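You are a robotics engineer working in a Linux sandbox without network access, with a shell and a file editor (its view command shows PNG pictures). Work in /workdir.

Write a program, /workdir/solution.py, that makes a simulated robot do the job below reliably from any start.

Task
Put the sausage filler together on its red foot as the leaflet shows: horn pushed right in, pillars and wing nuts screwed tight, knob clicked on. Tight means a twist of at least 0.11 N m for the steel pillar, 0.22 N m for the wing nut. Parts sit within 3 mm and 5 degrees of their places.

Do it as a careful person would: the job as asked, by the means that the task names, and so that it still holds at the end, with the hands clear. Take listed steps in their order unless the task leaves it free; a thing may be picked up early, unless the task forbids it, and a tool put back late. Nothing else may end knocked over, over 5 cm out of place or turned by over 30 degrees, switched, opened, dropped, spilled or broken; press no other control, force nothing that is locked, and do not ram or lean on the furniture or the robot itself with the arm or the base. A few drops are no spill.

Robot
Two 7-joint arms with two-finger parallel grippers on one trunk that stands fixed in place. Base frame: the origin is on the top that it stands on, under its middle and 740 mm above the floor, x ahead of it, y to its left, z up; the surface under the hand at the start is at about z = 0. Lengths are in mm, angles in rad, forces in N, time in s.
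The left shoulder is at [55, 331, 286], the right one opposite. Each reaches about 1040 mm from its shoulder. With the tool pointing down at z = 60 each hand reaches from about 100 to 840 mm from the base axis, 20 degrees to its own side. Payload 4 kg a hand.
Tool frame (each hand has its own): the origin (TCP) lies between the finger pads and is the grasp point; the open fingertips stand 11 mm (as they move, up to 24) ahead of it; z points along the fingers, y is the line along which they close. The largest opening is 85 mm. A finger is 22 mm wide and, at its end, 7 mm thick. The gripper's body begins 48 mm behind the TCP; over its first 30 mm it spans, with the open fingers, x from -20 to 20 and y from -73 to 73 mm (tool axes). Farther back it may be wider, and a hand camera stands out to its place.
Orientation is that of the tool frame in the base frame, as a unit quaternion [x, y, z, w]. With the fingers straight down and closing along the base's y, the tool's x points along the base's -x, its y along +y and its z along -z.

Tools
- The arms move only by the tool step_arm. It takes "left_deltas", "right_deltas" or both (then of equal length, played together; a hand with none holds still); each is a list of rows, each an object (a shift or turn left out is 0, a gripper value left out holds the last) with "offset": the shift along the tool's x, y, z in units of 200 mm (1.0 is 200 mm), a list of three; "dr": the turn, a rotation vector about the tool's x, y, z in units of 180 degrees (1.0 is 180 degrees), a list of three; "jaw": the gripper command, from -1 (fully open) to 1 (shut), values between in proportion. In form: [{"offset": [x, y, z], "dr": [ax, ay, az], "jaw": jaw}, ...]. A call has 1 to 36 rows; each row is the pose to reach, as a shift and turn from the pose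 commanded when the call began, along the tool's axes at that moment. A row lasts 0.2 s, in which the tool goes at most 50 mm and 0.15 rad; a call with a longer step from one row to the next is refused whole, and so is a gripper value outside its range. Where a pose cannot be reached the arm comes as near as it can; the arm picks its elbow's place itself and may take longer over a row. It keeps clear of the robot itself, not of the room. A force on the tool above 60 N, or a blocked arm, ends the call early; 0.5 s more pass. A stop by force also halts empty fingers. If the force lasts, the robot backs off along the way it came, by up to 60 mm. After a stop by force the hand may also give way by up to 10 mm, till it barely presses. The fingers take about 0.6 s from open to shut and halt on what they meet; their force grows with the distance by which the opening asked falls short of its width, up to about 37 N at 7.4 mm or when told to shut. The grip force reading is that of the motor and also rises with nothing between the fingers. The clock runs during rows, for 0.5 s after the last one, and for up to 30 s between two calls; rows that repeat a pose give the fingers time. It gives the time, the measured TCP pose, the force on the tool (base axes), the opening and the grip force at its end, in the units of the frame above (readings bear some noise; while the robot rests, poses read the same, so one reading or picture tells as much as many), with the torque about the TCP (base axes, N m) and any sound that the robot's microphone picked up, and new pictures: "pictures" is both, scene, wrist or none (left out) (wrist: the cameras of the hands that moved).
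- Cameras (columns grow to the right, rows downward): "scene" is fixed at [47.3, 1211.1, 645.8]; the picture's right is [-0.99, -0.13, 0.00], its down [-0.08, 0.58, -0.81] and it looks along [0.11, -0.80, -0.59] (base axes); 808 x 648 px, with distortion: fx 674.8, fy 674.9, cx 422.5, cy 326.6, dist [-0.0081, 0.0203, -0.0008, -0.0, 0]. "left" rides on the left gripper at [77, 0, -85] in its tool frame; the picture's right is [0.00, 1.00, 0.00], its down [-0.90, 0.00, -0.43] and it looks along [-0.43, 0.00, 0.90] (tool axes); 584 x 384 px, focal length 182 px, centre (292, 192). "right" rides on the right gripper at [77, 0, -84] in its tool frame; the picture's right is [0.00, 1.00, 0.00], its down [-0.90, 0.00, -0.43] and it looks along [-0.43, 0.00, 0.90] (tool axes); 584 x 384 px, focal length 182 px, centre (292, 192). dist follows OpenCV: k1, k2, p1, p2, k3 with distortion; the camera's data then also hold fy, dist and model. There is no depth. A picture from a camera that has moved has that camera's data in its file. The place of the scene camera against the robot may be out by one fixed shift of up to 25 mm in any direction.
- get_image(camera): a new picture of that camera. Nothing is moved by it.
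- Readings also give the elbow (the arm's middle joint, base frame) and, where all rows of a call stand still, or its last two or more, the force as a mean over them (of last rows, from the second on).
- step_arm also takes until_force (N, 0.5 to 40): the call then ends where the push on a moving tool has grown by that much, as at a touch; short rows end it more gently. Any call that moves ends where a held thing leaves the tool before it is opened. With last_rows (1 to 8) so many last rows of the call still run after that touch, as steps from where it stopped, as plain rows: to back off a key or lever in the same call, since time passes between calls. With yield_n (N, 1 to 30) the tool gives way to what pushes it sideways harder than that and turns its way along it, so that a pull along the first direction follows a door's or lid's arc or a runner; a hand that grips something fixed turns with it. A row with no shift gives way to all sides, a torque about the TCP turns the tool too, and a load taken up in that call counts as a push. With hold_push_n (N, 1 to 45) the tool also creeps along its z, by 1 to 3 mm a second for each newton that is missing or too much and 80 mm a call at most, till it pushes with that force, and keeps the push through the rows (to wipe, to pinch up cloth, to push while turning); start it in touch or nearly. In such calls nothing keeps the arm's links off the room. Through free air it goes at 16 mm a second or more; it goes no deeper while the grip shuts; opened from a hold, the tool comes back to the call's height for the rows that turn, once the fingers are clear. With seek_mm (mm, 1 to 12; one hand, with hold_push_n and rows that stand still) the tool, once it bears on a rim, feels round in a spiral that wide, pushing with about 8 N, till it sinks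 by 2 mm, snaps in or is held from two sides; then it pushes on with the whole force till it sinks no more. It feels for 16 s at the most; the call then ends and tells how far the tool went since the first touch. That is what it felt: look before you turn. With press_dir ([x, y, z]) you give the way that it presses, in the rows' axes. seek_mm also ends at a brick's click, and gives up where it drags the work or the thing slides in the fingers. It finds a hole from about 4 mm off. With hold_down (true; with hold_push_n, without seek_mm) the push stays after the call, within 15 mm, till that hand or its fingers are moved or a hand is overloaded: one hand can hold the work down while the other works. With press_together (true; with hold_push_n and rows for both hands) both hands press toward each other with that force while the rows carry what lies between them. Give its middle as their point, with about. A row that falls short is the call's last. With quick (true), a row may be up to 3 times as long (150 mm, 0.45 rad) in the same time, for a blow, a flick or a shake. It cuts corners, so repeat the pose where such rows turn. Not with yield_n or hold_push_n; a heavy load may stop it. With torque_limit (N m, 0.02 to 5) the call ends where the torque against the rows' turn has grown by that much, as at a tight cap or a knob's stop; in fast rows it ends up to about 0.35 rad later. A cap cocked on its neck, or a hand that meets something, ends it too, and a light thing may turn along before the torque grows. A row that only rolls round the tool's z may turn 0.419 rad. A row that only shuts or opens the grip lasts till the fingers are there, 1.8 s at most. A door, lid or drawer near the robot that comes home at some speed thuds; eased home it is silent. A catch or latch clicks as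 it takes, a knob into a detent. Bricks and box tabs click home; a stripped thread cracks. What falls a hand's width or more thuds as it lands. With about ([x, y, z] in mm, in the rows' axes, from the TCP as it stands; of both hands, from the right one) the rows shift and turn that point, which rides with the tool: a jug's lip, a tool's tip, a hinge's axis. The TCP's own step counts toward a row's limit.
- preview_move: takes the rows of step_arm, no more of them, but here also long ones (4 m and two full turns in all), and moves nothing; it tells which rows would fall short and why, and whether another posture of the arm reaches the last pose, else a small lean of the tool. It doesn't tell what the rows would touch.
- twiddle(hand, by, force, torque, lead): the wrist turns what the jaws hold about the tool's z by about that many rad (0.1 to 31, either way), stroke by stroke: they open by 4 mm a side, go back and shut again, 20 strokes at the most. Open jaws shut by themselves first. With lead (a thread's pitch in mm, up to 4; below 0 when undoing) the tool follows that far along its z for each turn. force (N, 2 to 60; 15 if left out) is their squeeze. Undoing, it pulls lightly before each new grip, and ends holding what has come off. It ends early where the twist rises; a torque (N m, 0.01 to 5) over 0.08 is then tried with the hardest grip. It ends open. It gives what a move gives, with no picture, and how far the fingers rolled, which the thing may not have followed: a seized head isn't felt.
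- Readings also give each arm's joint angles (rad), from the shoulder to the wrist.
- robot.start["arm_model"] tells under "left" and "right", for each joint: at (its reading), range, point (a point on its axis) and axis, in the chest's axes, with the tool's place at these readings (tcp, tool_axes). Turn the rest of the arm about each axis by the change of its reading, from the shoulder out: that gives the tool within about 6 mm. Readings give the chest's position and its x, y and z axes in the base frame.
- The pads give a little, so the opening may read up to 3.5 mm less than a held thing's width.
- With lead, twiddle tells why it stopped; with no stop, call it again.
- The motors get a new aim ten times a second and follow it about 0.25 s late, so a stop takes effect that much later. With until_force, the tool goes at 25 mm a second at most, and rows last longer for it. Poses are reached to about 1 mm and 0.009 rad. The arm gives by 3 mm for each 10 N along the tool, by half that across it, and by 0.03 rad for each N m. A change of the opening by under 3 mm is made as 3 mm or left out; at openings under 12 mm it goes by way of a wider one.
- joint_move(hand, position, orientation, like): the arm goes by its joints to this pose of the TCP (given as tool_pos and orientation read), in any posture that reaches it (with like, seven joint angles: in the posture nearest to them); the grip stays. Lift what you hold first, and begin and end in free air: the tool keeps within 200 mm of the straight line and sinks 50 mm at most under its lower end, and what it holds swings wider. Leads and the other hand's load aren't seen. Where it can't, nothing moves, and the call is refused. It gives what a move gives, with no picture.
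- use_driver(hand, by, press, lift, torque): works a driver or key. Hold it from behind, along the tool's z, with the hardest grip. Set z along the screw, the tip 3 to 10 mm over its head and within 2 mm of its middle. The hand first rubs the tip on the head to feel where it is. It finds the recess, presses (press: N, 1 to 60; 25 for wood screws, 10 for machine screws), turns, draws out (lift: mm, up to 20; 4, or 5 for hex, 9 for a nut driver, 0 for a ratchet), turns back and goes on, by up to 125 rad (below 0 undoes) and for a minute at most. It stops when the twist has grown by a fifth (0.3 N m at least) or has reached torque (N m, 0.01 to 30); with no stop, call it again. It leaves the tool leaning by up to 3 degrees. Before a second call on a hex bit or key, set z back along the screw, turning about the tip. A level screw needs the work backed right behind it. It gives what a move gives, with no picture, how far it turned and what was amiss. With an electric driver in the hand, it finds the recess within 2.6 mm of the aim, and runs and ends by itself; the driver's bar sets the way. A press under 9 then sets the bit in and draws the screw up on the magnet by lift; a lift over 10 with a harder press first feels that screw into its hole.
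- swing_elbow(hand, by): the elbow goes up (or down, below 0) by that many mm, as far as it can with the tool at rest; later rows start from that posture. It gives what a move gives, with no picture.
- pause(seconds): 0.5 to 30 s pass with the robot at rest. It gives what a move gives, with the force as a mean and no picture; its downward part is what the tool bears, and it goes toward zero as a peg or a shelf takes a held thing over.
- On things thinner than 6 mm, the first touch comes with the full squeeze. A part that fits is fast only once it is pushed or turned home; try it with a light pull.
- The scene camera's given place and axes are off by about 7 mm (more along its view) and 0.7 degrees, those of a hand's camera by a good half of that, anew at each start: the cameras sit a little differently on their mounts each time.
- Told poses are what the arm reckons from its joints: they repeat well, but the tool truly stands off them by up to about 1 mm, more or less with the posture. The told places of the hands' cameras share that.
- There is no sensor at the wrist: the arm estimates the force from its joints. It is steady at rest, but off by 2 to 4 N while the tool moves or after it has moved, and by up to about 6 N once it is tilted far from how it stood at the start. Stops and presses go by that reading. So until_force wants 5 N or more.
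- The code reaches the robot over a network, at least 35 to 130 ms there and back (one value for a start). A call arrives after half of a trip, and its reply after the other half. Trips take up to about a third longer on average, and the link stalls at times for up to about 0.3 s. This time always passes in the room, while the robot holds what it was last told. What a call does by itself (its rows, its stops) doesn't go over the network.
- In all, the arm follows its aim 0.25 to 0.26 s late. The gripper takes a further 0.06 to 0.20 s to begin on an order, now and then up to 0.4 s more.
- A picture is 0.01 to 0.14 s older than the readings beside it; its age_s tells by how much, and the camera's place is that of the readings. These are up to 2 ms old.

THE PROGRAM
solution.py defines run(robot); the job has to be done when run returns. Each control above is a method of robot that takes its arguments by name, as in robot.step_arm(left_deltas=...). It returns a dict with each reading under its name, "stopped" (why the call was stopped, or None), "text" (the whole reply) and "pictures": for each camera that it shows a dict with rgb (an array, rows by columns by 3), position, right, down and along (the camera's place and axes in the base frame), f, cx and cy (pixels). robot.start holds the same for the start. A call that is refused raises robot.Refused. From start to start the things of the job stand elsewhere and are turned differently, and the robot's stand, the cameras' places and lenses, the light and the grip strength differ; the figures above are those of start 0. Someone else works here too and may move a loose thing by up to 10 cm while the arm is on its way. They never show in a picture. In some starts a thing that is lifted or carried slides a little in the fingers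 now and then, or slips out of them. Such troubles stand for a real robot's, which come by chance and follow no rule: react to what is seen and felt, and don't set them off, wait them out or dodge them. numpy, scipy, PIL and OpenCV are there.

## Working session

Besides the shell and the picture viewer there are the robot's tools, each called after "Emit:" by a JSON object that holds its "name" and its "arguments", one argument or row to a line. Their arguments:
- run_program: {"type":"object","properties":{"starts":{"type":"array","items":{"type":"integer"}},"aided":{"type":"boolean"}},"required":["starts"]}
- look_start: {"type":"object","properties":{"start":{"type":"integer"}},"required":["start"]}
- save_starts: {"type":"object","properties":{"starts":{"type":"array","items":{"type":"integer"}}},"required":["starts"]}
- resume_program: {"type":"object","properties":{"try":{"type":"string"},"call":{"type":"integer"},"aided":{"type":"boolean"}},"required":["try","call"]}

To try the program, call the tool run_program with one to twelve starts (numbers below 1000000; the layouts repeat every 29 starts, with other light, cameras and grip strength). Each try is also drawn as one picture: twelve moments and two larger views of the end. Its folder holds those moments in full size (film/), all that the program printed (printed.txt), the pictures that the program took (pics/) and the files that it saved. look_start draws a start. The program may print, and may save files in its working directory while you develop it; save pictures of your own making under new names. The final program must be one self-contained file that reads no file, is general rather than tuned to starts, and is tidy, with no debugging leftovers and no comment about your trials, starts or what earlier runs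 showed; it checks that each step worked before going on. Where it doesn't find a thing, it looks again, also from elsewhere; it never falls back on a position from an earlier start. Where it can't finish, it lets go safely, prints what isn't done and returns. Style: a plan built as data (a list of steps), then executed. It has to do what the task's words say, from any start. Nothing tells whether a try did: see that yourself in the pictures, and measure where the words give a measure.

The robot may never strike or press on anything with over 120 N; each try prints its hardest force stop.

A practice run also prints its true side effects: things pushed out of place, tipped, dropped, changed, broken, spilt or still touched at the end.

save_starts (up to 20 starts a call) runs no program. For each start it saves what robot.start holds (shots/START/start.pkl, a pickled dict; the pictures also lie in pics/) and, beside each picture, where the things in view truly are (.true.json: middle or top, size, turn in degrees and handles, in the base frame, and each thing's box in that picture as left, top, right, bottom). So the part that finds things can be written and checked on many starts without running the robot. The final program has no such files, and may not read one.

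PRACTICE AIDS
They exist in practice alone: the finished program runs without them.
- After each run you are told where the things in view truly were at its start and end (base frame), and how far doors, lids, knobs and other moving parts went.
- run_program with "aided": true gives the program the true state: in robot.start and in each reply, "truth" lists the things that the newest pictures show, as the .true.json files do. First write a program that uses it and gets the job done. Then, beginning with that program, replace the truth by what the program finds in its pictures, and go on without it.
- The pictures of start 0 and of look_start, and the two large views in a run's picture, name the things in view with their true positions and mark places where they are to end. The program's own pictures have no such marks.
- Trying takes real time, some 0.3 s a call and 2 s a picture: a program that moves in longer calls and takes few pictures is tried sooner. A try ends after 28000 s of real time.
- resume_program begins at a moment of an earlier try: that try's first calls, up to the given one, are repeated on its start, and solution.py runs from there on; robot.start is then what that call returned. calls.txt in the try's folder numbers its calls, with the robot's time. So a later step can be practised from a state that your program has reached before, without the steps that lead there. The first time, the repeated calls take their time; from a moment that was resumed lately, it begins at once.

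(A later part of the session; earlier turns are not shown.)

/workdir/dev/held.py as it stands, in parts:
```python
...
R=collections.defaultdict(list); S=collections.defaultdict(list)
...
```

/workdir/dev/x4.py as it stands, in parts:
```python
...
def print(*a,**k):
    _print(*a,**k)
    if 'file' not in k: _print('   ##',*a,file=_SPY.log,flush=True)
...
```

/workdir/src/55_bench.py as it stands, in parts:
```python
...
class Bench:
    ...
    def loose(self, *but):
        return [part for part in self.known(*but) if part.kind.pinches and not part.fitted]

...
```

```bash
cd /workdir; cat src/60_moves.py; cat dev/st.py; python3 dev/held.py barrel piston | cut -c1-170 | tail -70
```

```text
# ------------------------------------------------------------------ choosing moves

STEEPEST = 1.14
CROWDING = {20: 0.0, 12: 0.3, 6: 1.0, 2: 3.0}
EXTRA_MOVE = 4.0
PLAYS = (12, 6)  # how much wider than the part the fingers open

TILTS = np.radians([*range(-180, 180, 15), -115, -22.5, -7.5, 7.5, 22.5, 115])
SHIFTS = np.array([*product(np.arange(-8, 9.0), [0], np.arange(0, -20, -0.25))])

Grip = namedtuple("Grip", "pinch tilt tool opening lever flaw")
Move = namedtuple("Move", "part arm grip start end fits")


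def is_feasible(tool):
    return -tool.R[2, 2] > np.cos(STEEPEST) and abs(tool.R[2, 1]) < 0.35


@cache
def grips(kind, play):
    """The tool's poses on such a part, in the part's axes, shifted where the fingers would meet the table."""
    found = []
    for pinch, flip, tilt in product(kind.pinches, (0, PI), TILTS):
        axes, opening = pointing_down(pinch.yaw + flip, tilt), round(pinch.width + play)
        tool = Pose(pinch.point + (pinch.bite - fingertip(pinch.width)) * axes[:, 2], axes)
        tips = np.outer((-11, 11), X) + fingertip(pinch.width) * Z
        depths = np.minimum(pinch.bite + SHIFTS[:, 2], 11 - np.abs(SHIFTS[:, 0]))
        flaws = np.maximum(min(pinch.bite, 4) - depths, 0) + np.abs(SHIFTS) @ (0.03, 0, 0.01)
        lying = [pose for pose in (kind.resting(rest) @ tool for rest in kind.rests) if is_feasible(pose)]
        clear = [pose.apply(tips)[:, 2].min() + SHIFTS @ pose.R[2] > 1.99 for pose in lying]
        for k in {np.argmin(flaws + 99 * ~(first & second)) for first, second in product(clear, clear)}:
            shifted = tool @ upright(*SHIFTS[k])
            if flaws[k] < 4.5 and not touches_hand(shifted.inverse().apply(kind.shape.edges[:, :3]), opening):
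                found.append(Grip(pinch, abs(tilt), shifted, opening, kind.shape.middle - pinch.point, flaws[k]))
    return found


def reach_points(grip):
    """The hand on its way to a grip: still open, and as far down as the closing fingers will come."""
    return hand_points(grip.opening) + (fingertip(grip.pinch.width) - fingertip(grip.opening)) * Z


class Planner:
    """Weighs arms and grips for taking a part to its seat, if need be by way of a free spot."""

    def __init__(self, bench, arms, assembly):
        self.bench, self.arms, self.assembly = bench, arms, assembly
        self.setbacks, self.play = Counter(), PLAYS[0]

    def effort(self, arm, grip, pose, room, step=None):
        """What it costs to have the hand on the part at this pose, which is on the table or at a step's seat."""
        tool, threaded = pose @ grip.tool, step and step.threaded
        if not is_feasible(tool) or step and grip.tilt > grip.pinch.lean:
            return np.inf
        slack = arm.slack(tool, bool(threaded))
        if slack < 0:
            return np.inf
        points = tool.apply(reach_points(grip))
        if step:
            out = self.bench.foot.pose.R @ step.out
            slack = min(slack, arm.slack(tool.moved(step.entry * out)))
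            points = np.vstack([points + step.drop * out, points + step.entry * out])
        if slack < 0 or points[:, 2].min() < 1:
            return np.inf
        crowding = next((cost for margin, cost in CROWDING.items() if room.overlap(points, margin) < 0), np.inf)
        unbalanced = length((pose.R @ grip.lever)[:2]) / 40
        leaning = (12 if step else 4) * np.arccos(min(-tool.R[2, 2], 1)) ** 2 + 5 * abs(tool.R[2, 1])
        return crowding + unbalanced + leaning + grip.flaw / 2 + 6 * max(0, 0.25 - slack)

    def options(self, kind, poses, room, step=None):
        """For each arm and grip, the least effort over the poses, and which pose has it."""
        efforts = np.array([[self.effort(arm, grip, pose, room, step) for pose in poses]
                            for arm, grip in product(self.arms, grips(kind, self.play))])
        return efforts.min(1), [poses[k] for k in efforts.argmin(1)]

    def set_downs(self, part, rests):
        """Poses on free spots, out of the way of the filler to come."""
        room = self.bench.room(extra=self.assembly + self.bench.posts)
        for lying in [part.kind.resting(rest) for rest in rests if not rest.floor]:
            yaws = np.radians(range(0, 360 // len(part.kind.alike(lying)), 30))
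            yield from self.bench.free_spots(room, part.kind.shape, [upright(0, 0, 0, yaw) @ lying for yaw in yaws])

    def spot_for(self, arm, cargo):
        """Where to put down a part that is in the fingers."""
        room = self.bench.room(cargo.part, extra=self.bench.posts)
        grip = cargo.grip._replace(tool=cargo.held.inverse())
        poses = [pose for spot in self.set_downs(cargo.part, cargo.part.kind.rests) for pose in cargo.part.kind.alike(spot)]
        efforts = [self.effort(arm, grip, pose, room) + length(pose.p - arm.pose.p) / 200 - 3 * pose.R[2, 2] for pose in poses]
        if min(efforts, default=np.inf) == np.inf:
            poses = cargo.part.kind.alike(cargo.part.pose)
            efforts = [self.effort(arm, grip, pose, room) for pose in poses]
        if min(efforts) == np.inf:
            raise Trouble(f"there is no room to put the {cargo.part.kind.name} down")
        return poses[np.argmin(efforts)]

    def detour(self, part, spot, shunned):
        """What counts against a spot: a long way round, and being near points where the hand will need room."""
        nearness = sum(max(0, 170 - length((spot.p - point)[:2])) for point in shunned)
        return (part.distance(spot.p) + self.bench.foot.distance(spot.p)) / 500 + nearness / 40

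    def first_move(self, part, step, ignored=(), shunned=()):
        """The effort and the first move of the best way to the step's seat, or without a step to a free spot."""
        kind, room = part.kind, self.bench.room(part, *ignored, extra=self.bench.posts)
        choices = list(product(self.arms, grips(kind, self.play)))
        taking, starts = self.options(kind, kind.alike(part.pose), room)
        taking = taking + [self.setbacks[part, arm] + self.setbacks[part, arm, id(grip)] for arm, grip in choices]
        if step:
            seats = spun(self.bench.foot.pose @ step.seat, step.ways or kind.symmetry)
            last, ends = self.options(kind, seats, room, step)
            entering = self.bench.foot.pose @ step.seat.moved(step.entry * step.out)
            if room.overlap(entering.apply(kind.shape.edges[:, :3]), 4) > -2:
                last = last + np.inf
        else:
            last, ends = np.array([0 if grip.tilt == 0 <= grip.pinch.lean else np.inf for _, grip in choices]), None
        stops = [(last, ends, 0.0)] if step else []
        if not step or (taking + last).min() > EXTRA_MOVE:
            rests = kind.rests[:1] if part.pose.R[2, 2] > 0.8 else kind.rests
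            spots = [self.options(kind, kind.alike(pose), room) for pose in self.set_downs(part, rests)]
            onward = [EXTRA_MOVE + (efforts + last).min() for efforts, _ in spots]
            for (efforts, poses), direct in zip(spots, onward):
                relayed = [EXTRA_MOVE + (efforts + other).min() + rest for (other, _), rest in zip(spots, onward)]
                stops.append((efforts + self.detour(part, poses[0], shunned), poses, min(direct, *relayed)))
        ways = [((taking + efforts).min() + rest, (taking + efforts).argmin(), poses) for efforts, poses, rest in stops]
        effort, k, poses = min(ways, key=lambda way: way[0], default=(np.inf, 0, starts))
        return effort, Move(part, *choices[k], starts[k], poses[k], poses is ends)

    def clearing_move(self, part, step):
        """The effort and the move that take the nearest loose part that is in this one's way to a free spot."""
        ends = [part.middle] + ([self.bench.foot.pose.apply(step.seat.p + step.entry * step.out)] if step else [])
        near = sorted(self.bench.loose(part), key=lambda other: min(map(other.distance, ends)))[:6]
        for count, other in enumerate(near, 1):
            if self.first_move(part, step, near[:count])[0] < np.inf:
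                return self.first_move(other, None, shunned=ends)
        return np.inf, None

    def unblocked_move(self, parts, step):
        """The best first move of one of these parts, or else one that clears its way."""
        for self.play, choose in product(PLAYS, (self.first_move, self.clearing_move)):
            effort, move = min((choose(part, step) for part in parts), key=lambda way: way[0])
            if effort < np.inf:
                return move
        raise Trouble(f"there is no room to move the {parts[0].kind.name}")

    def next_move(self, step):
        """What to move next for this step; parts that it would shut in are shifted first."""
        candidates = [part for part in self.bench.loose() if part.kind.name == step.kind]
        seated = (candidates[0].kind.shape, self.bench.foot.pose @ step.seat)
        before = self.bench.room(*self.bench.loose(), extra=self.bench.posts)
        after = before.with_things([seated])
        for part in self.bench.loose(*candidates[:len(candidates) == 1]):
            if part.distance(seated[1].p) < 200:
                now, later = [self.options(part.kind, part.kind.alike(part.pose), room)[0].min() for room in (before, after)]
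                covered = Room().with_things([seated]).overlap(part.pose.apply(part.kind.shape.edges[:, :3]), 6) > 0
                if covered or later > now + 2:
                    return self.unblocked_move([part], None)
        return self.unblocked_move(candidates, step)
from lib import *
class _R:
    Refused=KeyError
def job_at(run,k):
    d=run_dir(run); r=_R(); r.start=pickle.load(open(d+'/start.pkl','rb')); job=Job(r,PLAN); b=job.bench; st=pickle.load(open(f'{d}/state{k}.pkl','rb'))
    for p,(pose,p.lost,p.fitted) in zip(b.parts,st['parts']): p.pose=pose and Pose(*pose)
    b.others=Room(st['others'].astype(np.float32)); b.kit_area=Delaunay(st['area'])
    for a in job.rig.arms:
        if a.side in st['feet']: job.feet[a]=Pose(*st['feet'][a.side])
    job.planner=Planner(b,list(job.feet),[(KINDS[s.kind].shape,b.foot.pose@s.seat.moved(j*s.entry*s.out)) for s in PLAN for j in (0,1)])
    return job
def mapimg(job,xs=(-50,620),half=450,z=1):
    R=job.bench.room(extra=job.bench.posts).heights; y=int(job.bench.foot.pose.p[1]); ys=(y-half,y+half)
    h=R[int((xs[0]+300)/2):int((xs[1]+300)/2),int((ys[0]+1300)/2):int((ys[1]+1300)/2)][::-1,::-1]
    im=cv2.applyColorMap(np.clip(h*1.2+20,0,255).astype(np.uint8),cv2.COLORMAP_JET); im[h<0]=40
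    for x in range(0,750,100): cv2.putText(im,str(x),(0,int((xs[1]-x)/2)),0,0.35,(255,255,255))
    for y in range(-900,1000,100): cv2.putText(im,str(y),(int((ys[1]-y)/2)-8,12),0,0.35,(255,255,255))
    return im
def why(job,part):
    pl=job.planner; room=job.bench.room(part,extra=job.bench.posts); rows=[]
    for arm,g in product(pl.arms,grips(part.kind,pl.play)):
        for pose in part.kind.alike(part.pose):
            t=pose@g.tool
            if is_feasible(t):
                pts=t.apply(reach_points(g))
                if pts[:,2].min()>1: rows.append((arm.side[0],part.kind.pinches.index(g.pinch),round(np.degrees(g.tilt)),round(arm.slack(t),2),round(room.overlap(pts,2)),round(pl.effort(arm,g,pose,room),1)))
    return rows
barrel 049:70 prior [-2.   6.9 46.1] tilt 180 | fast 0.16 [-2.1  7.  45.9] | loose 0.26 [-1.2  4.7 42.5] <--
barrel 049:70 prior [ -0.6 -36.1  -3.8] tilt 92 | fast 0.21 [ -0.6 -35.7  -3.4] | loose 0.22 [ -0.8 -37.6  -3.1] 
barrel 051:103 prior [ -0.    1.3 178.1] tilt 0 | fast 0.12 [  0.1   1.3 178.1] | loose 0.14 [ -4.    1.3 162.9] 
barrel 051:89 prior [ 0.1 -0.3 -0.3] tilt 1 | fast 0.66 [ 0.  -0.2 -0.7] | loose 0.67 [ 0.3  0.8 -1. ] 
barrel 051:92 prior [-0.6  0.1 -0.1] tilt 0 | fast 0.66 [-0.3  0.4 -0.4] | loose 0.66 [-0.3  0.3 -0.5] 
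barrel 052:131 prior [ 0.3  0.2 -0.1] tilt 0 | fast 0.55 [ 0.3  0.1 -0.6] | loose 0.59 [ 0.2  0.3 -2.1] 
barrel 052:93 prior [0.3 0.4 0.5] tilt 0 | fast 0.56 [0.2 0.1 0.1] | loose 0.6 [ 0.4  0.1 -0.9] 
barrel 052:93 prior [-0.1 -0.3 -0.9] tilt 0 | fast 0.62 [ 0.2  0.1 -1. ] | loose 0.58 [ 0.2  0.1 -0.3] 
barrel 052:94 prior [-0.8 -0.9 -0.5] tilt 0 | fast 0.55 [-0.5 -0.9 -1.3] | loose 0.56 [-0.4 -1.2 -1.6] 
barrel 053:118 prior [-0.4  0.  -0.1] tilt 0 | fast 0.38 [-1.4  2.4 -1.6] | loose 0.43 [-0.2 -0.5 -2.4] 
barrel 053:95 prior [0.3 0.1 0.1] tilt 1 | fast 0.56 [ 0.2  0.5 -0.4] | loose 0.56 [ 0.1  0.3 -0.7] 
barrel 053:96 prior [ 0.5 -0.1 -0. ] tilt 0 | fast 0.55 [ 0.8  0.6 -0.1] | loose 0.61 [ 0.8  0.7 -1.1] 
barrel 061:100 prior [ 0.2  0.3 -0.1] tilt 0 | fast 0.64 [ 0.3  0.  -0.2] | loose 0.65 [ 0.3  0.  -0.2] 
barrel 061:99 prior [-0.4 -0.3 -0.8] tilt 0 | fast 0.72 [-0.1  0.2 -0.5] | loose 0.72 [-0.1  0.3 -0.4] 
barrel 061:99 prior [ 0.  -0.5  0.1] tilt 1 | fast 0.65 [ 0.4 -0.   0. ] | loose 0.65 [ 0.4  0.  -0.1] 
barrel 062:101 prior [-0.1  0.9  0.3] tilt 0 | fast 0.65 [-0.6  0.1 -0.2] | loose 0.67 [-0.5  0.2 -0.5] 
barrel 062:104 prior [ 0.4 -0.5 -0.2] tilt 1 | fast 0.58 [ 0.2 -0.4 -0. ] | loose 0.58 [ 0.2 -0.5  0.1] 
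barrel 062:132 prior [-0.5 -0.4 -0.1] tilt 0 | fast 0.56 [-0.5 -0.6 -0.4] | loose 0.56 [-0.5 -0.5 -0.6] 
barrel 063:106 prior [ 0.5 -0.6  0.7] tilt 1 | fast 0.6 [ 0.4  0.4 -0.1] | loose 0.61 [ 0.4  0.2 -0.4] 
barrel 063:107 prior [ 0.5 -0.5  0.1] tilt 0 | fast 0.57 [ 0.8 -0.5 -0.1] | loose 0.62 [ 0.9 -0.6 -1.1] 
barrel 063:109 prior [-0.4  0.  -0.2] tilt 0 | fast 0.47 [-0.3  0.6 -0.7] | loose 0.48 [-0.  -1.4 -1.2] 
barrel 064:110 prior [ 0.3 -0.2  0.3] tilt 0 | fast 0.66 [0.5 0.1 0.1] | loose 0.67 [0.5 0.1 0.1] 
barrel 064:111 prior [-0.4 -0.3 -0.4] tilt 0 | fast 0.67 [-0.2 -0.1 -0.6] | loose 0.68 [-0.2 -0.1 -0.8] 
barrel 064:111 prior [-1.5 -0.3 -1.2] tilt 1 | fast 0.64 [-0.2 -0.3 -1. ] | loose 0.65 [-0.3 -0.3 -0.8] 
barrel 064:111 prior [-0.4 -1.6 -0.7] tilt 0 | fast 0.57 [-0.7 -1.1 -0.8] | loose 0.57 [-0.7 -1.  -0.9] 
barrel 064:112 prior [ 0.3 -0.9  0. ] tilt 0 | fast 0.65 [ 0.5 -0.8 -0.5] | loose 0.67 [ 0.4 -0.7 -0.8] 
barrel 065:113 prior [ 0.6 -0.3  0.1] tilt 0 | fast 0.57 [ 0.7  0.2 -0.2] | loose 0.59 [ 0.7  0.1 -2.5] 
barrel 065:114 prior [0.1 0.8 0.2] tilt 0 | fast 0.6 [0.6 0.5 0.1] | loose 0.6 [ 0.6  0.4 -0.9] 
barrel 065:115 prior [ 0.8  0.4 -0.6] tilt 0 | fast 0.62 [ 1.   0.  -0.4] | loose 0.63 [ 1.1  0.  -1.3] 
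barrel 066:126 prior [-0.6 -0.8 -0.3] tilt 0 | fast 0.6 [-0.7 -0.1 -0.2] | loose 0.61 [-0.7 -0.1 -0.1] 
barrel 066:144 prior [-1.1 -0.4  0.1] tilt 0 | fast 0.61 [-1.1 -0.6 -0.6] | loose 0.63 [-0.8 -0.6 -1. ] 
barrel 066:144 prior [-0.2 -1.3  5.7] tilt 0 | fast 0.51 [ 0.1 -1.2  5.4] | loose 0.62 [ 0.  -1.1 -0.2] 
barrel 066:147 prior [-0.3 -0.1  6.6] tilt 0 | fast 0.28 [-0.1  0.5  6.6] | loose 0.5 [-0.   1.1 -0.2] <--
piston 041:58 prior [-0.1  0.2 -0.3] tilt 0 | fast 0.5 [ 0.1  0.2 -0.1] | loose 0.63 [-0.3  2.2  4.8] 
piston 041:79 prior [0.1 0.5 0.2] tilt 0 | fast 0.47 [0.3 1.2 0.5] | loose 0.57 [ 1.3 -2.6  5.6] 
piston 043:69 prior [0.6 0.1 0.3] tilt 1 | fast 0.43 [1.1 0.7 0.6] | loose 0.51 [ 2.3 -4.2  4.6] 
piston 043:79 prior [-0.1  0.6 -0.2] tilt 0 | fast 0.48 [-0.1  1.5  0.1] | loose 0.58 [ 0.8 -2.5  5.7] 
piston 046:61 prior [0.2 0.2 0.2] tilt 0 | fast 0.55 [0.3 0.7 0.5] | loose 0.69 [ 0.8 -1.3  4.9] 
piston 046:62 prior [-0.6 -0.4 -0.4] tilt 0 | fast 0.54 [-0.4  0.4 -0.2] | loose 0.62 [ 0.3 -2.7  3.4] 
piston 046:62 prior [ 0.3  0.2 -0. ] tilt 0 | fast 0.51 [0.1 1.  0.1] | loose 0.62 [-0.   1.2  5.4] 
piston 046:88 prior [-1.  -1.  -0.9] tilt 0 | fast 0.4 [-0.7 -0.3 -0.7] | loose 0.54 [1.2 2.6 5.6] 
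piston 051:103 prior [-0.3  0.8  4.9] tilt 0 | fast 0.6 [-0.2  0.5  5.4] | loose 0.62 [-0.5  1.6  7.1] 
piston 051:89 prior [ 0.9 -0.4  0.3] tilt 0 | fast 0.49 [1.2 0.7 0.3] | loose 0.6 [0.8 2.2 5.4] 
piston 051:92 prior [ 0.3 -0.2 -0.1] tilt 0 | fast 0.53 [ 0.5 -0.4  0.2] | loose 0.65 [-0.7  3.7  4.5] 
piston 052:131 prior [-0.  -0.5  0.1] tilt 0 | fast 0.47 [0.5 0.  0.1] | loose 0.58 [-0.6  3.6  5. ] 
piston 052:93 prior [-0.3 -0.2 -0.6] tilt 0 | fast 0.41 [-0.  -0.2 -0.4] | loose 0.54 [ 0.5 -2.1  5.8] 
piston 052:94 prior [-0.2 -1.1  3.2] tilt 0 | fast 0.51 [ 0.  -0.5  3.4] | loose 0.61 [ 0.1 -0.6  7.5] 
piston 053:118 prior [-0.2 -0.6 -0.5] tilt 0 | fast 0.45 [-0.5  1.3 -0.5] | loose 0.58 [-1.5  4.6  6.3] 
piston 053:95 prior [ 0.   0.1 -0.6] tilt 0 | fast 0.43 [ 0.4  0.5 -0.4] | loose 0.54 [ 2.6 -3.8  5.9] 
piston 053:96 prior [ 0.3 -1.6 -0.1] tilt 0 | fast 0.41 [-0.2 -0.1 -0. ] | loose 0.58 [-0.7  1.4  7.2] 
piston 061:100 prior [0.5 0.8 0. ] tilt 0 | fast 0.5 [0.5 1.3 0.3] | loose 0.62 [ 1.5 -2.5  5.3] 
piston 061:97 prior [ 0.9 -0.9  3.9] tilt 1 | fast 0.67 [0.6 0.1 3.5] | loose 0.68 [0.4 1.2 4.3] 
piston 061:99 prior [ 1.1 -1.1  0.1] tilt 0 | fast 0.57 [0.8 0.1 0.3] | loose 0.67 [0.3 1.8 5. ] 
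piston 062:101 prior [-0.4  0.1  0.6] tilt 0 | fast 0.5 [ 0.1 -0.7  0.8] | loose 0.55 [ 0.7 -3.2  6. ] 
piston 062:104 prior [ 0.1 -1.4  0.2] tilt 0 | fast 0.42 [ 0.5 -0.3  0.3] | loose 0.57 [-0.5  3.2  7.1] 
piston 062:132 prior [-0.2 -0.2  0.6] tilt 0 | fast 0.55 [ 0.6 -0.5  0.8] | loose 0.65 [-1.1 -0.4  5.4] 
piston 062:132 prior [ 0.7 -0.2  2. ] tilt 0 | fast 0.51 [ 1.1 -0.1  2.2] | loose 0.58 [0.4 2.3 6. ] 
piston 063:106 prior [-0.3 -0.9 -0.6] tilt 1 | fast 0.49 [-0.2 -0.8 -0.3] | loose 0.59 [-1.2  2.4  4.1] 
piston 063:107 prior [-0.1 -1.9 -0.2] tilt 0 | fast 0.44 [-0.1 -0.6 -0. ] | loose 0.57 [-0.9  2.5  5.8] 
piston 063:109 prior [-0.3  0.4  0.6] tilt 0 | fast 0.48 [ 0.2 -0.7  1. ] | loose 0.57 [-1.1  4.3  5.5] 
piston 064:110 prior [ 2.2  0.6 -0.6] tilt 0 | fast 0.57 [ 1.3  0.6 -0.4] | loose 0.68 [-1.3  0.6  4.4] 
piston 064:110 prior [-0.2 -2.4 -0.8] tilt 0 | fast 0.38 [-0.4 -0.3 -0.7] | loose 0.52 [-1.4  3.5  5.9] 
piston 064:111 prior [ 0.2 -1.1  0.3] tilt 1 | fast 0.48 [ 0.2 -0.6  0.5] | loose 0.6 [-0.5  2.4  6.2] 
piston 064:112 prior [-0.1 -0.7  0.3] tilt 0 | fast 0.55 [ 0.1 -0.8  0.4] | loose 0.69 [-0.  -0.7  5.8] 
piston 065:113 prior [ 0.3 -0.1 -0.2] tilt 0 | fast 0.39 [0.6 0.5 0.1] | loose 0.5 [ 1.5 -3.1  5.5] 
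piston 065:114 prior [0.4 0.  0.2] tilt 0 | fast 0.48 [ 0.8 -0.8  0.5] | loose 0.56 [ 0.8 -1.3  5.2] 
piston 066:126 prior [ 0.1 -1.7  0.7] tilt 0 | fast 0.65 [ 0.1 -2.   1.1] | loose 0.79 [-0.5 -0.1  4.7] 
piston 066:126 prior [-0.7 -0.6 -0. ] tilt 0 | fast 0.49 [-0.9  0.2  0.1] | loose 0.6 [-1.7  3.6  5.3] 
piston 066:144 prior [-0.6  0.1 -0.5] tilt 0 | fast 0.51 [-0.2 -0.  -0.3] | loose 0.62 [ 0.7 -3.6  4.3] 
piston 066:147 prior [ 0.1 -0.9 -0.4] tilt 1 | fast 0.52 [ 0.2  0.3 -0.3] | loose 0.63 [-0.6  3.1  4.9] 
```

```bash
cd /workdir; cat > dev/held2.py <<'EOF'
import sys; sys.argv=['x','none']; exec(open('/workdir/dev/held.py').read())
for n,v in R.items():
    print(n,len(v))
    for tag,prior,f,tilt in v:
        fast=f[0]; loose=max(f[1:],key=lambda x:x[0]); dz=loose[1][2]-fast[1][2]
        if np.linalg.norm(prior)<20 and (loose[0]>1.08*fast[0] and (n!='piston' or dz<0) or abs(prior[2])>2.5):
            print('  ',tag,'prior',prior,'t',tilt,'| fast',fast[0],fast[1],'| loose',loose[0],loose[1],round(loose[2],1),'dz %.1f r %.2f'%(dz,loose[0]/fast[0]))
EOF
python3 dev/held2.py | cut -c1-150
```

```text
nut 97
   041:79 prior [-3.9  3.4 -0.7] t 0 | fast 0.44 [-5.3  4.8 -0.7] | loose 0.51 [-2.2  1.8 -3.3] 10.7 dz -2.6 r 1.16
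   041:79 prior [-4.7  0.2  0.3] t 4 | fast 0.42 [-5.2  0.3  0.3] | loose 0.48 [-2.   0.4 -4.3] 1.9 dz -4.6 r 1.14
   043:79 prior [ 0.2 -0.1  2.2] t 0 | fast 0.45 [ 0.8 -0.5  2.2] | loose 0.51 [-1.   1.2 -2.4] 1.8 dz -4.6 r 1.13
   046:62 prior [ 0.2  0.2 -0. ] t 0 | fast 0.39 [ 0.2 -0.3 -0. ] | loose 0.44 [ 0.4  0.1 -3.3] 11.8 dz -3.3 r 1.13
   046:62 prior [ 0.4 -1.2  0.6] t 0 | fast 0.58 [ 0.4 -1.4  0.5] | loose 0.63 [ 2.3 -3.1 -1.3] 0.8 dz -1.7 r 1.09
   049:66 prior [1.1 0.3 1.6] t 124 | fast 0.34 [-1.6  0.4  2.4] | loose 0.41 [-5.5  0.3 -1.6] 93.1 dz -3.9 r 1.21
   049:66 prior [ 0.6 -1.1  1.2] t 35 | fast 0.38 [ 0.5 -0.7  1.5] | loose 0.52 [-1.1  1.9 -0.2] 10.9 dz -1.7 r 1.37
   051:92 prior [ 0.1  0.5 -0.6] t 0 | fast 0.59 [ 0.3  0.4 -0.6] | loose 0.65 [-0.2  2.3  3. ] 0.5 dz 3.6 r 1.10
   052:93 prior [-0.5 -0.2  2.1] t 0 | fast 0.54 [ 1.  -0.9  2.1] | loose 0.59 [-0.9  0.1 -2.3] 2.4 dz -4.3 r 1.09
   052:93 prior [-0.2 -0.7  2.9] t 0 | fast 0.55 [-0.9  1.1  2.9] | loose 0.56 [-0.3 -0.9 -1. ] 2.1 dz -3.9 r 1.02
   052:94 prior [-0.5 -0.7 -0.5] t 0 | fast 0.33 [-0.3 -0.9 -0.5] | loose 0.36 [-0.2 -1.4 -1.5] 3.5 dz -1.0 r 1.09
   053:95 prior [ 0.7 -0.7 -0.4] t 0 | fast 0.37 [ 0.7 -0.6 -0.4] | loose 0.42 [ 0.9 -1.5 -2.1] 2.7 dz -1.7 r 1.14
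   053:96 prior [-0.1  0.2  2.5] t 1 | fast 0.45 [ 0.3 -1.2  2.1] | loose 0.52 [ 0.1  2.5 -2. ] 1.6 dz -4.1 r 1.16
   061:100 prior [ 0.6 -0.2 -1. ] t 0 | fast 0.33 [ 1.1 -0.8 -0.9] | loose 0.43 [1.  0.  0.3] 0.3 dz 1.2 r 1.30
   061:99 prior [ 0.1 -4.   0.1] t 0 | fast 0.47 [-0.1 -2.1  1.2] | loose 0.51 [-0.2  1.9 -1.2] 7.1 dz -2.4 r 1.09
   063:106 prior [-0.6 -0.1  0.9] t 125 | fast 0.26 [-0.4  0.   0.8] | loose 0.3 [ 2.4  1.7 -3. ] 85.7 dz -3.9 r 1.15
   063:106 prior [-0.4 -1.2  2.1] t 35 | fast 0.38 [-0.8 -1.6  1.8] | loose 0.5 [0.7 0.8 0.6] 8.3 dz -1.2 r 1.32
   063:107 prior [-0.4 -0.4  0.3] t 0 | fast 0.49 [-0.5 -0.3  0.3] | loose 0.53 [-0.3 -1.4 -3.5] 5.2 dz -3.8 r 1.08
   064:110 prior [-1.3 -1.   1. ] t 0 | fast 0.35 [-1.7  0.2  0.9] | loose 0.42 [-1.6 -0.5 -1.7] 3.9 dz -2.6 r 1.20
   064:110 prior [-0.8 -0.2 -0.3] t 1 | fast 0.3 [-0.9 -0.1 -0.3] | loose 0.35 [-0.9 -0.1 -1.1] 3.2 dz -0.8 r 1.17
   064:112 prior [ 0.  -0.8 -0.9] t 0 | fast 0.45 [ 0.2 -0.8 -0.8] | loose 0.49 [0.  0.3 0.7] 0.2 dz 1.5 r 1.09
   064:112 prior [-0.5  0.5  1.6] t 0 | fast 0.49 [ 0.9 -0.   1.5] | loose 0.53 [-0.4  0.7 -1.3] 2.2 dz -2.8 r 1.08
   066:126 prior [-0.3 -1.6 -0.6] t 1 | fast 0.4 [-0.5 -1.4 -0.6] | loose 0.44 [ -0.1  -3.4 -13.2] 11.2 dz -12.7 r 1.10
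buffer 42
   040:47 prior [-0.4 -0.2 -0.4] t 0 | fast 0.33 [-0.5  0.4 -0.6] | loose 0.43 [-1.2  3.1 -5.7] 1.3 dz -5.1 r 1.30
   041:58 prior [-0.3  1.1 -0.2] t 0 | fast 0.29 [-0.3  1.  -0.4] | loose 0.44 [-0.6  2.2  0.1] 26.9 dz 0.4 r 1.52
   043:59 prior [ 0.2 -0.5  0.3] t 0 | fast 0.29 [ 0.1 -0.5  0.2] | loose 0.37 [ 0.7 -2.3 -3.3] 0.2 dz -3.5 r 1.28
   043:69 prior [ 1.  -0.4  0.3] t 0 | fast 0.41 [ 1.  -0.1  0.3] | loose 0.46 [ 0.4  2.6 -1.3] 0.6 dz -1.7 r 1.12
   043:79 prior [0.2 0.  0.1] t 0 | fast 0.4 [ 0.1  0.6 -0. ] | loose 0.45 [-0.3  2.5 -2.6] 0.7 dz -2.6 r 1.12
   045:88 prior [ 0.3 -0.3 -0. ] t 0 | fast 0.4 [ 0.3 -0.3 -0.1] | loose 0.45 [ 0.8 -1.9 -2.9] 0.3 dz -2.8 r 1.12
   046:61 prior [-0.1  0.1  0.1] t 0 | fast 0.46 [-0.1  0.1  0. ] | loose 0.5 [ 0.3 -1.6 -2.1] 0.5 dz -2.1 r 1.09
   046:88 prior [ 0.6 -1.1 -0. ] t 0 | fast 0.41 [ 0.6 -1.3 -0.1] | loose 0.46 [ 1.1 -2.8 -3. ] 0.1 dz -2.9 r 1.12
   046:88 prior [-0.1 -1.   0. ] t 0 | fast 0.41 [-0.1 -1.1 -0.1] | loose 0.46 [-0.9 -2.5 -2.3] 0.2 dz -2.2 r 1.12
   046:88 prior [-0.6 -2.  -1.8] t 9 | fast 0.36 [-0.7 -2.3 -1.8] | loose 0.54 [-0.7 -2.4 -2.1] 9.3 dz -0.3 r 1.50
   046:88 prior [ 2.   0.7 -1.3] t 8 | fast 0.41 [ 2.   0.7 -1.2] | loose 0.49 [ 1.3  0.6 -0.6] 7.1 dz 0.6 r 1.20
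   046:88 prior [-0.3  0.2  0.3] t 0 | fast 0.33 [-0.2  0.4  0.2] | loose 0.42 [-1.7 -2.  -3.6] 0.5 dz -3.8 r 1.27
   049:66 prior [-0.3  0.3  3.9] t 3 | fast 0.3 [-0.3  0.3  3.8] | loose 0.47 [ 1.7  1.6 -3.3] 3.5 dz -7.1 r 1.57
   051:89 prior [ 0.8  0.6 -0.5] t 0 | fast 0.27 [ 0.3  0.5 -0.5] | loose 0.33 [ 2.7  0.5 -3.9] 0.3 dz -3.4 r 1.22
   052:93 prior [ 0.6  0.1 -0.4] t 0 | fast 0.4 [ 0.7 -0.1 -0.5] | loose 0.47 [ 1.4 -2.4 -4.1] 0.4 dz -3.6 r 1.17
   052:94 prior [-0.1  0.2 -0.5] t 0 | fast 0.29 [-0.   0.1 -0.6] | loose 0.39 [-0.9  3.2 -4.2] 1.8 dz -3.7 r 1.34
   053:118 prior [-0.3  0.5  0.2] t 0 | fast 0.22 [-0.5  1.4  0.1] | loose 0.41 [ 0.8 -3.5 -6.4] 1.7 dz -6.5 r 1.86
   053:95 prior [0.2 0.1 0.4] t 0 | fast 0.26 [ 0.4 -0.2  0.3] | loose 0.37 [ 1.1 -3.6 -4.3] 1.1 dz -4.6 r 1.42
   053:96 prior [ 0.4  0.2 -0.3] t 0 | fast 0.3 [ 0.4  0.2 -0.4] | loose 0.38 [ 1.1 -2.1 -3.3] 0.5 dz -2.9 r 1.27
   061:99 prior [ 0.1  0.4 -0.4] t 0 | fast 0.34 [-0.   0.9 -0.6] | loose 0.44 [ 0.7 -1.8 -4. ] 1.2 dz -3.4 r 1.29
   062:101 prior [0.1 0.2 0.3] t 0 | fast 0.39 [0.1 0.2 0.2] | loose 0.44 [-0.4  2.3 -2.1] 1.8 dz -2.4 r 1.13
   062:104 prior [0.1 0.2 0.2] t 0 | fast 0.37 [ 0.1 -0.1  0.1] | loose 0.44 [ 0.7 -1.9 -3.3] 0.5 dz -3.4 r 1.19
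   062:132 prior [-0.4 -0.1 -0.1] t 0 | fast 0.38 [-0.3 -0.3 -0.1] | loose 0.42 [ 0.3 -2.  -1.9] 0.6 dz -1.8 r 1.11
   063:106 prior [-0.3 -0.1  0.2] t 0 | fast 0.45 [-0.4 -0.   0. ] | loose 0.5 [ 0.2 -2.3 -1.5] 1.3 dz -1.5 r 1.11
   063:107 prior [-0.3 -0.5  0.2] t 1 | fast 0.37 [-0.2 -0.5  0.1] | loose 0.43 [ 0.2 -2.6 -2.9] 0.6 dz -3.0 r 1.16
   063:109 prior [-0.6 -0.1  0.4] t 0 | fast 0.4 [-0.1 -0.2  0.3] | loose 0.45 [ 1.9 -0.2 -2.5] 0.4 dz -2.8 r 1.12
   064:110 prior [-1.6  0.2  0. ] t 1 | fast 0.27 [-1.6  0.1 -0. ] | loose 0.4 [-0.8 -2.4 -5.1] 1.3 dz -5.1 r 1.48
   064:111 prior [-0.5 -0.9 -0. ] t 1 | fast 0.37 [-0.5 -1.2 -0.1] | loose 0.46 [ 0.1 -3.1 -3. ] 0.3 dz -2.8 r 1.24
   064:112 prior [ 0.2 -0.3 -0.4] t 0 | fast 0.34 [ 0.2 -0.3 -0.5] | loose 0.41 [-0.5  2.4 -3.3] 1.6 dz -2.8 r 1.21
   065:113 prior [-0.2  0.3  0.2] t 0 | fast 0.37 [-0.3 -0.   0.1] | loose 0.5 [ 1.6  3.4 -5.3] 1.9 dz -5.4 r 1.35
   065:114 prior [ 0.8  0.8 -0.2] t 0 | fast 0.36 [-0.1  0.8 -0.3] | loose 0.43 [ 2.   0.7 -3.2] 0.6 dz -2.9 r 1.19
   065:114 prior [0.3 0.2 0.1] t 0 | fast 0.43 [ 0.5  0.4 -0. ] | loose 0.48 [-1.4 -1.2 -3.2] 0.4 dz -3.2 r 1.12
   066:126 prior [1.6 3.7 6.1] t 0 | fast 0.22 [1.7 3.8 6.1] | loose 0.39 [-0.7 -0.3 -0.8] 81.0 dz -6.9 r 1.77
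   066:144 prior [-0.8 -0.6 -0.8] t 0 | fast 0.39 [-0.7 -0.5 -0.8] | loose 0.43 [-1.1  1.1 -3. ] 0.9 dz -2.2 r 1.10
   066:147 prior [ 0.1 -0.4 -0. ] t 0 | fast 0.3 [ 0.  -0.5 -0.1] | loose 0.39 [ 2.8 -0.5 -4. ] 1.2 dz -3.9 r 1.30
   066:147 prior [-0.2 -0.1 -0. ] t 0 | fast 0.4 [-0.  -0.6 -0.1] | loose 0.44 [ 0.3 -2.1 -2.1] 0.8 dz -2.0 r 1.10
knob 31
   046:88 prior [ 0.6  0.3 -0.1] t 0 | fast 0.55 [0.5 0.6 0.2] | loose 0.6 [1.1 1.4 1.2] 1.3 dz 1.0 r 1.09
   052:93 prior [-0.1 -2.2  1.1] t 15 | fast 0.56 [ 1.7 -2.2  1.2] | loose 0.65 [ 0.5 -2.2 -5.8] 3.4 dz -7.0 r 1.16
   053:96 prior [ 1.4 -0.1 -1.2] t 8 | fast 0.39 [ 1.6 -1.3 -1.2] | loose 0.46 [-0.   3.8  2.8] 7.0 dz 4.0 r 1.18
   062:132 prior [ 1.  -0.8 -1.8] t 6 | fast 0.48 [ 1.4 -3.1 -1.6] | loose 0.6 [0.2 0.9 1.5] 5.9 dz 3.1 r 1.25
   066:144 prior [ 0.  -1.1 -0.5] t 0 | fast 0.55 [ 0.  -0.7 -0.5] | loose 0.6 [-0.1 -0.1 -1. ] 4.5 dz -0.5 r 1.09
horn 62
   041:59 prior [-3.6  3.5  0.2] t 90 | fast 0.18 [-4.4  3.4  0.4] | loose 0.2 [-4.4  3.3  1. ] 1.8 dz 0.6 r 1.11
   061:97 prior [ 1.1 -1.2  0.5] t 90 | fast 0.51 [ 1.1 -1.2  0.4] | loose 0.58 [-0.   0.5 -1.3] 5.2 dz -1.7 r 1.14
   066:126 prior [ 0.7 -1.2  0.3] t 90 | fast 0.55 [ 0.4 -0.8  0.1] | loose 0.63 [-0.4  0.5 -1.2] 4.2 dz -1.2 r 1.15
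pillar 125
   043:59 prior [ 1.1 -1.   3.8] t 0 | fast 0.62 [ 1.3 -1.1  3.6] | loose 0.67 [-0.1  0.3  0.6] 0.3 dz -3.0 r 1.08
   043:59 prior [ 0.3 -1.1  5.6] t 1 | fast 0.58 [ 0.6 -1.5  5.5] | loose 0.58 [-0.8 -0.2  3.3] 0.4 dz -2.2 r 1.00
   043:59 prior [1.2 0.3 4.9] t 0 | fast 0.64 [2.5 0.6 4.7] | loose 0.68 [ 0.4 -0.1  1.1] 0.4 dz -3.6 r 1.06
   043:59 prior [0.9 1.5 4.1] t 0 | fast 0.55 [1.5 2.8 4. ] | loose 0.57 [0.5 0.8 0.5] 1.3 dz -3.5 r 1.04
   043:59 prior [1.4 3.  3.8] t 0 | fast 0.53 [1.4 3.3 3.8] | loose 0.54 [0.6 1.5 0.8] 1.4 dz -2.9 r 1.02
   043:59 prior [-4.2 -1.8  3.4] t 1 | fast 0.48 [-2.7 -1.2  3.3] | loose 0.52 [-0.7 -0.4  0.4] 0.6 dz -3.0 r 1.08
   043:59 prior [ 1.  -0.8  5.4] t 1 | fast 0.63 [ 1.6 -1.3  5.2] | loose 0.69 [-0.2  0.4  1.4] 0.6 dz -3.9 r 1.10
   043:59 prior [ 1.1 -1.2  5.7] t 0 | fast 0.59 [ 1.1 -1.1  5.6] | loose 0.65 [-1.3  1.2 -1.8] 0.4 dz -7.4 r 1.10
   043:59 prior [1.8 1.  5.4] t 0 | fast 0.64 [2.7 1.2 5.2] | loose 0.69 [0.7 0.5 1.4] 0.0 dz -3.8 r 1.08
   043:59 prior [0.4 1.5 5.4] t 1 | fast 0.53 [1.  2.9 5.3] | loose 0.55 [0.1 1.  1.9] 1.0 dz -3.4 r 1.04
   043:59 prior [1.2 3.3 5.8] t 0 | fast 0.61 [1.2 3.2 5.7] | loose 0.66 [0.1 1.1 2. ] 0.5 dz -3.7 r 1.08
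   043:59 prior [-3.  -0.5  6.6] t 1 | fast 0.42 [-5.2 -1.3  6.5] | loose 0.49 [ 0.   0.3 -2.1] 3.4 dz -8.5 r 1.17
   043:59 prior [ 0.9 -0.6  4.2] t 0 | fast 0.66 [ 1.3 -0.7  3.9] | loose 0.72 [-0.5  0.2  1.1] 0.4 dz -2.9 r 1.09
   043:59 prior [ 1.1 -0.7  5.5] t 0 | fast 0.67 [ 1.9 -1.   5.3] | loose 0.71 [ 0.1 -0.1  1.6] 0.2 dz -3.7 r 1.06
   043:59 prior [2.3 1.  5. ] t 1 | fast 0.65 [2.2 0.9 4.9] | loose 0.69 [0.2 0.2 1.2] 1.0 dz -3.7 r 1.06
   043:59 prior [0.6 1.9 3.5] t 1 | fast 0.54 [1.3 3.3 3.4] | loose 0.55 [ 0.1  1.1 -0.8] 1.2 dz -4.2 r 1.02
   043:59 prior [0.9 3.  3.6] t 0 | fast 0.55 [1.  3.1 3.6] | loose 0.59 [0.  1.1 0.6] 0.7 dz -3.0 r 1.07
   043:59 prior [-2.9 -1.1  3.4] t 0 | fast 0.45 [-1.6 -0.3  3.2] | loose 0.5 [0.  0.3 0.5] 0.2 dz -2.8 r 1.11
   043:59 prior [ 1.5 -0.4  3.8] t 0 | fast 0.7 [ 1.8 -0.4  3.6] | loose 0.67 [0.4 0.3 0.7] 0.1 dz -3.0 r 0.96
   043:59 prior [ 0.5 -1.1  5.5] t 0 | fast 0.68 [ 1.6 -1.7  5.3] | loose 0.72 [-0.2 -0.7  1.9] 0.1 dz -3.4 r 1.06
   043:59 prior [1.8 1.1 5.3] t 2 | fast 0.65 [1.8 1.  5.2] | loose 0.7 [-0.   0.3  1.8] 1.1 dz -3.3 r 1.08
   043:59 prior [0.6 1.7 4.1] t 0 | fast 0.57 [1.2 3.  4. ] | loose 0.6 [0.1 0.9 0.6] 1.0 dz -3.4 r 1.05
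   043:59 prior [1.4 3.6 7.1] t 0 | fast 0.61 [1.5 3.6 7. ] | loose 0.64 [0.1 1.  1.4] 0.2 dz -5.6 r 1.05
   043:59 prior [-3.4 -0.8  7. ] t 1 | fast 0.43 [-3.7 -1.1  6.8] | loose 0.51 [ 1.4  0.9 -2. ] 1.5 dz -8.8 r 1.19
   043:59 prior [ 0.9 -1.3  4.2] t 1 | fast 0.6 [ 2.1 -1.8  4. ] | loose 0.66 [ 0.1 -0.7  0.5] 1.4 dz -3.5 r 1.10
   043:59 prior [ 1.3 -1.3  5.3] t 1 | fast 0.67 [ 1.5 -1.4  5.1] | loose 0.72 [-0.3 -0.4  1.8] 0.4 dz -3.3 r 1.07
   043:59 prior [2.5 1.3 5.1] t 1 | fast 0.61 [2.4 1.2 4.9] | loose 0.66 [0.4 0.5 1.4] 0.8 dz -3.6 r 1.08
   043:59 prior [0.8 2.2 5.5] t 0 | fast 0.56 [1.5 3.6 5.3] | loose 0.62 [0.1 0.9 1.1] 0.2 dz -4.3 r 1.11
   043:59 prior [1.2 3.2 5.7] t 0 | fast 0.63 [1.1 3.1 5.6] | loose 0.66 [0.1 1.  1.6] 0.3 dz -4.0 r 1.05
   043:59 prior [-2.9 -1.1  5.3] t 1 | fast 0.41 [-2.9 -1.1  5.2] | loose 0.47 [ 1.1  0.5 -1.7] 1.7 dz -6.9 r 1.15
   043:59 prior [ 1.8 -1.1  3.7] t 0 | fast 0.59 [ 2.5 -1.4  3.5] | loose 0.64 [ 0.8 -0.5  0.1] 1.1 dz -3.4 r 1.08
   045:61 prior [  0.8  -1.5 -16. ] t 0 | fast 0.47 [  0.6  -1.1 -16. ] | loose 0.49 [  0.1   0.5 -13. ] 0.9 dz 3.0 r 1.04
   046:61 prior [ 0.1  0.2 -4.4] t 86 | fast 0.63 [ 0.6 -0.7 -4.6] | loose 0.66 [ 0.5 -0.6 -3.1] 89.2 dz 1.5 r 1.05
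   046:61 prior [ 1.7 -1.  -4.6] t 85 | fast 0.65 [ 1.9 -1.  -4.4] | loose 0.68 [ 1.7 -0.7 -2.3] 86.9 dz 2.1 r 1.05
   049:70 prior [-4.8 -0.5 -0.9] t 14 | fast 0.36 [-2.9  0.5 -0.7] | loose 0.41 [ 5.  -0.   1.6] 4.0 dz 2.2 r 1.14
   049:70 prior [-2.9  1.2 -0.6] t 9 | fast 0.37 [-0.8  0.9 -0.5] | loose 0.41 [ 1.5  0.7 -3.5] 3.2 dz -3.0 r 1.11
   065:115 prior [ 3.6  5.1 -3.1] t 2 | fast 0.2 [ 3.1  4.  -4.1] | loose 0.23 [ 3.2  3.9 -7.3] 1.4 dz -3.2 r 1.15
   065:115 prior [ 0.4 -0.5  1.5] t 91 | fast 0.41 [ 0.6 -1.3  1.3] | loose 0.46 [ 0.2 -0.7 -0.4] 91.1 dz -1.7 r 1.12
ring 53
   041:58 prior [-2.2  9.   0.1] t 1 | fast 0.26 [-2.1  8.9 -0.2] | loose 0.52 [-1.4  4.8 -7.1] 7.6 dz -6.9 r 2.00
   041:79 prior [ -6.9 -13.8   6. ] t 25 | fast 0.15 [ -6.5 -12.9   5.9] | loose 0.31 [ -6.2 -12.6  -9.2] 21.6 dz -15.1 r 2.07
   042:79 prior [ 0.3 -3.4  0.3] t 6 | fast 0.44 [ 0.5 -1.6 -0.3] | loose 0.58 [ 0.2 -2.2 -3.5] 4.9 dz -3.2 r 1.32
   043:69 prior [ 0.6 -0.6 -3.2] t 12 | fast 0.23 [ 0.2  1.4 -2.7] | loose 0.24 [-0.3  2.8 -8.2] 2.5 dz -5.5 r 1.04
   046:61 prior [-0.2 -1.   2.2] t 6 | fast 0.39 [-0.6  0.8  1.3] | loose 0.44 [-0.5 -1.2 -3.2] 5.2 dz -4.5 r 1.13
   046:61 prior [-0.4 -0.5 -0.6] t 0 | fast 0.26 [-0.3  0.5 -1. ] | loose 0.33 [ 0.  -1.1 -2.9] 0.7 dz -1.9 r 1.27
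   046:62 prior [0.9 0.5 0.9] t 2 | fast 0.48 [0.7 0.2 0.4] | loose 0.54 [ 1.1  2.6 -3. ] 0.6 dz -3.4 r 1.13
   046:88 prior [-0.1 -2.  -3.4] t 8 | fast 0.38 [-0.2 -1.3 -3.2] | loose 0.56 [-0.  -1.5 -0.7] 10.2 dz 2.5 r 1.47
   051:103 prior [-1.9  1.   0.5] t 179 | fast 0.61 [ 0.6  0.6 -0.9] | loose 0.7 [ 0.8  1.1 -3.5] 3.3 dz -2.7 r 1.15
   051:103 prior [ 1.1 -0.1 -0.4] t 180 | fast 0.4 [ 0.6  0.7 -0.7] | loose 0.46 [ 0.6  1.7 -2.4] 2.4 dz -1.7 r 1.15
   051:92 prior [ 0.6  1.1 -5.6] t 11 | fast 0.29 [-1.3 -0.6 -4.8] | loose 0.29 [-1.4 -0.7 -4.9] 0.9 dz -0.1 r 1.00
   051:92 prior [ 0.7 -0.7 -0.1] t 0 | fast 0.48 [ 0.1  0.4 -0.8] | loose 0.55 [ 1.1  1.5 -3.5] 1.9 dz -2.6 r 1.15
   052:131 prior [-1.3  0.2  0.2] t 0 | fast 0.37 [-0.7  0.9 -0.5] | loose 0.47 [-1.6  2.1 -3.4] 2.1 dz -2.9 r 1.27
   053:118 prior [ 1.2 -3.4  0.2] t 8 | fast 0.32 [ 1.5 -4.5  0.4] | loose 0.37 [ 1.4 -4.1 -4.6] 2.7 dz -5.0 r 1.16
   053:96 prior [-1.6  0.7 -0.1] t 0 | fast 0.38 [-0.9  0.7 -0.7] | loose 0.46 [-2.1 -0.4 -3.2] 2.9 dz -2.5 r 1.21
   061:100 prior [-1.1 -1.3 -0.5] t 0 | fast 0.19 [-0.5 -1.9 -0.7] | loose 0.45 [ 1.6 -4.  -4.3] 3.2 dz -3.6 r 2.37
   061:99 prior [ 1.3 -0.2  0.2] t 0 | fast 0.36 [ 0.3 -0.1 -0.3] | loose 0.51 [-0.5 -2.  -4.2] 3.1 dz -3.8 r 1.42
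   062:104 prior [-0.2 -0.2 -0.4] t 0 | fast 0.44 [ 0.3 -0.1 -0.8] | loose 0.49 [ 0.   0.  -3.5] 9.3 dz -2.8 r 1.11
   062:132 prior [-1.1 -1.4  3. ] t 6 | fast 0.24 [-0.3 -0.6  3.3] | loose 0.56 [ 0.1 -0.  -1.6] 4.6 dz -4.9 r 2.33
   065:113 prior [-0.4  0.8 -0.4] t 1 | fast 0.41 [ 0.8  1.2 -1. ] | loose 0.46 [ 1.5  2.6 -3.4] 3.3 dz -2.4 r 1.12
   066:126 prior [ 1.6 -2.   1.8] t 5 | fast 0.3 [ 0.9 -0.6  1.2] | loose 0.41 [ 0.7  0.9 -1. ] 3.2 dz -2.1 r 1.37
barrel 43
   042:69 prior [0.3 0.3 0.9] t 0 | fast 0.62 [-0.2  0.2 -0.2] | loose 0.67 [ 0.  -0.4 -0.9] 0.7 dz -0.6 r 1.08
   046:62 prior [-0.4  0.1 -0.1] t 0 | fast 0.53 [-0.5 -0.1 -0.7] | loose 0.58 [-0.5 -0.9 -1.6] 0.1 dz -0.9 r 1.09
   053:118 prior [-0.4  0.  -0.1] t 0 | fast 0.38 [-1.4  2.4 -1.6] | loose 0.43 [-0.2 -0.5 -2.4] 1.5 dz -0.9 r 1.13
   053:96 prior [ 0.5 -0.1 -0. ] t 0 | fast 0.55 [ 0.8  0.6 -0.1] | loose 0.61 [ 0.8  0.7 -1.1] 0.5 dz -1.0 r 1.11
   063:107 prior [ 0.5 -0.5  0.1] t 0 | fast 0.57 [ 0.8 -0.5 -0.1] | loose 0.62 [ 0.9 -0.6 -1.1] 0.5 dz -1.0 r 1.09
   066:144 prior [-0.2 -1.3  5.7] t 0 | fast 0.51 [ 0.1 -1.2  5.4] | loose 0.62 [ 0.  -1.1 -0.2] 0.2 dz -5.6 r 1.22
   066:147 prior [-0.3 -0.1  6.6] t 0 | fast 0.28 [-0.1  0.5  6.6] | loose 0.5 [-0.   1.1 -0.2] 1.1 dz -6.8 r 1.79
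piston 37
   051:103 prior [-0.3  0.8  4.9] t 0 | fast 0.6 [-0.2  0.5  5.4] | loose 0.62 [-0.5  1.6  7.1] 0.9 dz 1.7 r 1.03
   052:94 prior [-0.2 -1.1  3.2] t 0 | fast 0.51 [ 0.  -0.5  3.4] | loose 0.61 [ 0.1 -0.6  7.5] 1.6 dz 4.1 r 1.20
   061:97 prior [ 0.9 -0.9  3.9] t 1 | fast 0.67 [0.6 0.1 3.5] | loose 0.68 [0.4 1.2 4.3] 1.5 dz 0.8 r 1.01
crossbar 39
   043:79 prior [0.3 0.5 1.9] t 0 | fast 0.58 [0.1 0.3 0.8] | loose 0.66 [-0.   0.7 -0.6] 0.3 dz -1.4 r 1.14
   051:92 prior [-0.3 -0.7  4.1] t 0 | fast 0.48 [-0.1  0.2  3.8] | loose 0.66 [-0.4 -0.1 -0.9] 0.1 dz -4.8 r 1.38
   052:94 prior [-1.  -1.4  2. ] t 0 | fast 0.43 [-0.6 -1.6  1.9] | loose 0.57 [-0.8 -1.4 -0.8] 0.2 dz -2.7 r 1.33
   053:118 prior [-0.7 -0.9 -0.4] t 0 | fast 0.5 [-0.5 -0.2 -0.9] | loose 0.55 [-0.6  0.5 -2.1] 0.3 dz -1.2 r 1.10
   061:99 prior [-0.2 -0.8  0. ] t 0 | fast 0.6 [ 0.1  0.3 -0.8] | loose 0.67 [-0.   0.8 -1.9] 0.2 dz -1.2 r 1.12
   062:104 prior [-0.4 -0.2 -0.4] t 0 | fast 0.57 [-0.   0.4 -0.8] | loose 0.68 [-0.   0.3 -2.3] 0.3 dz -1.5 r 1.19
   064:110 prior [-0.7 -0.5  7.7] t 0 | fast 0.25 [-0.7 -2.   7.5] | loose 0.56 [-0.9  0.  -2.6] 0.4 dz -10.1 r 2.24
none 0
```

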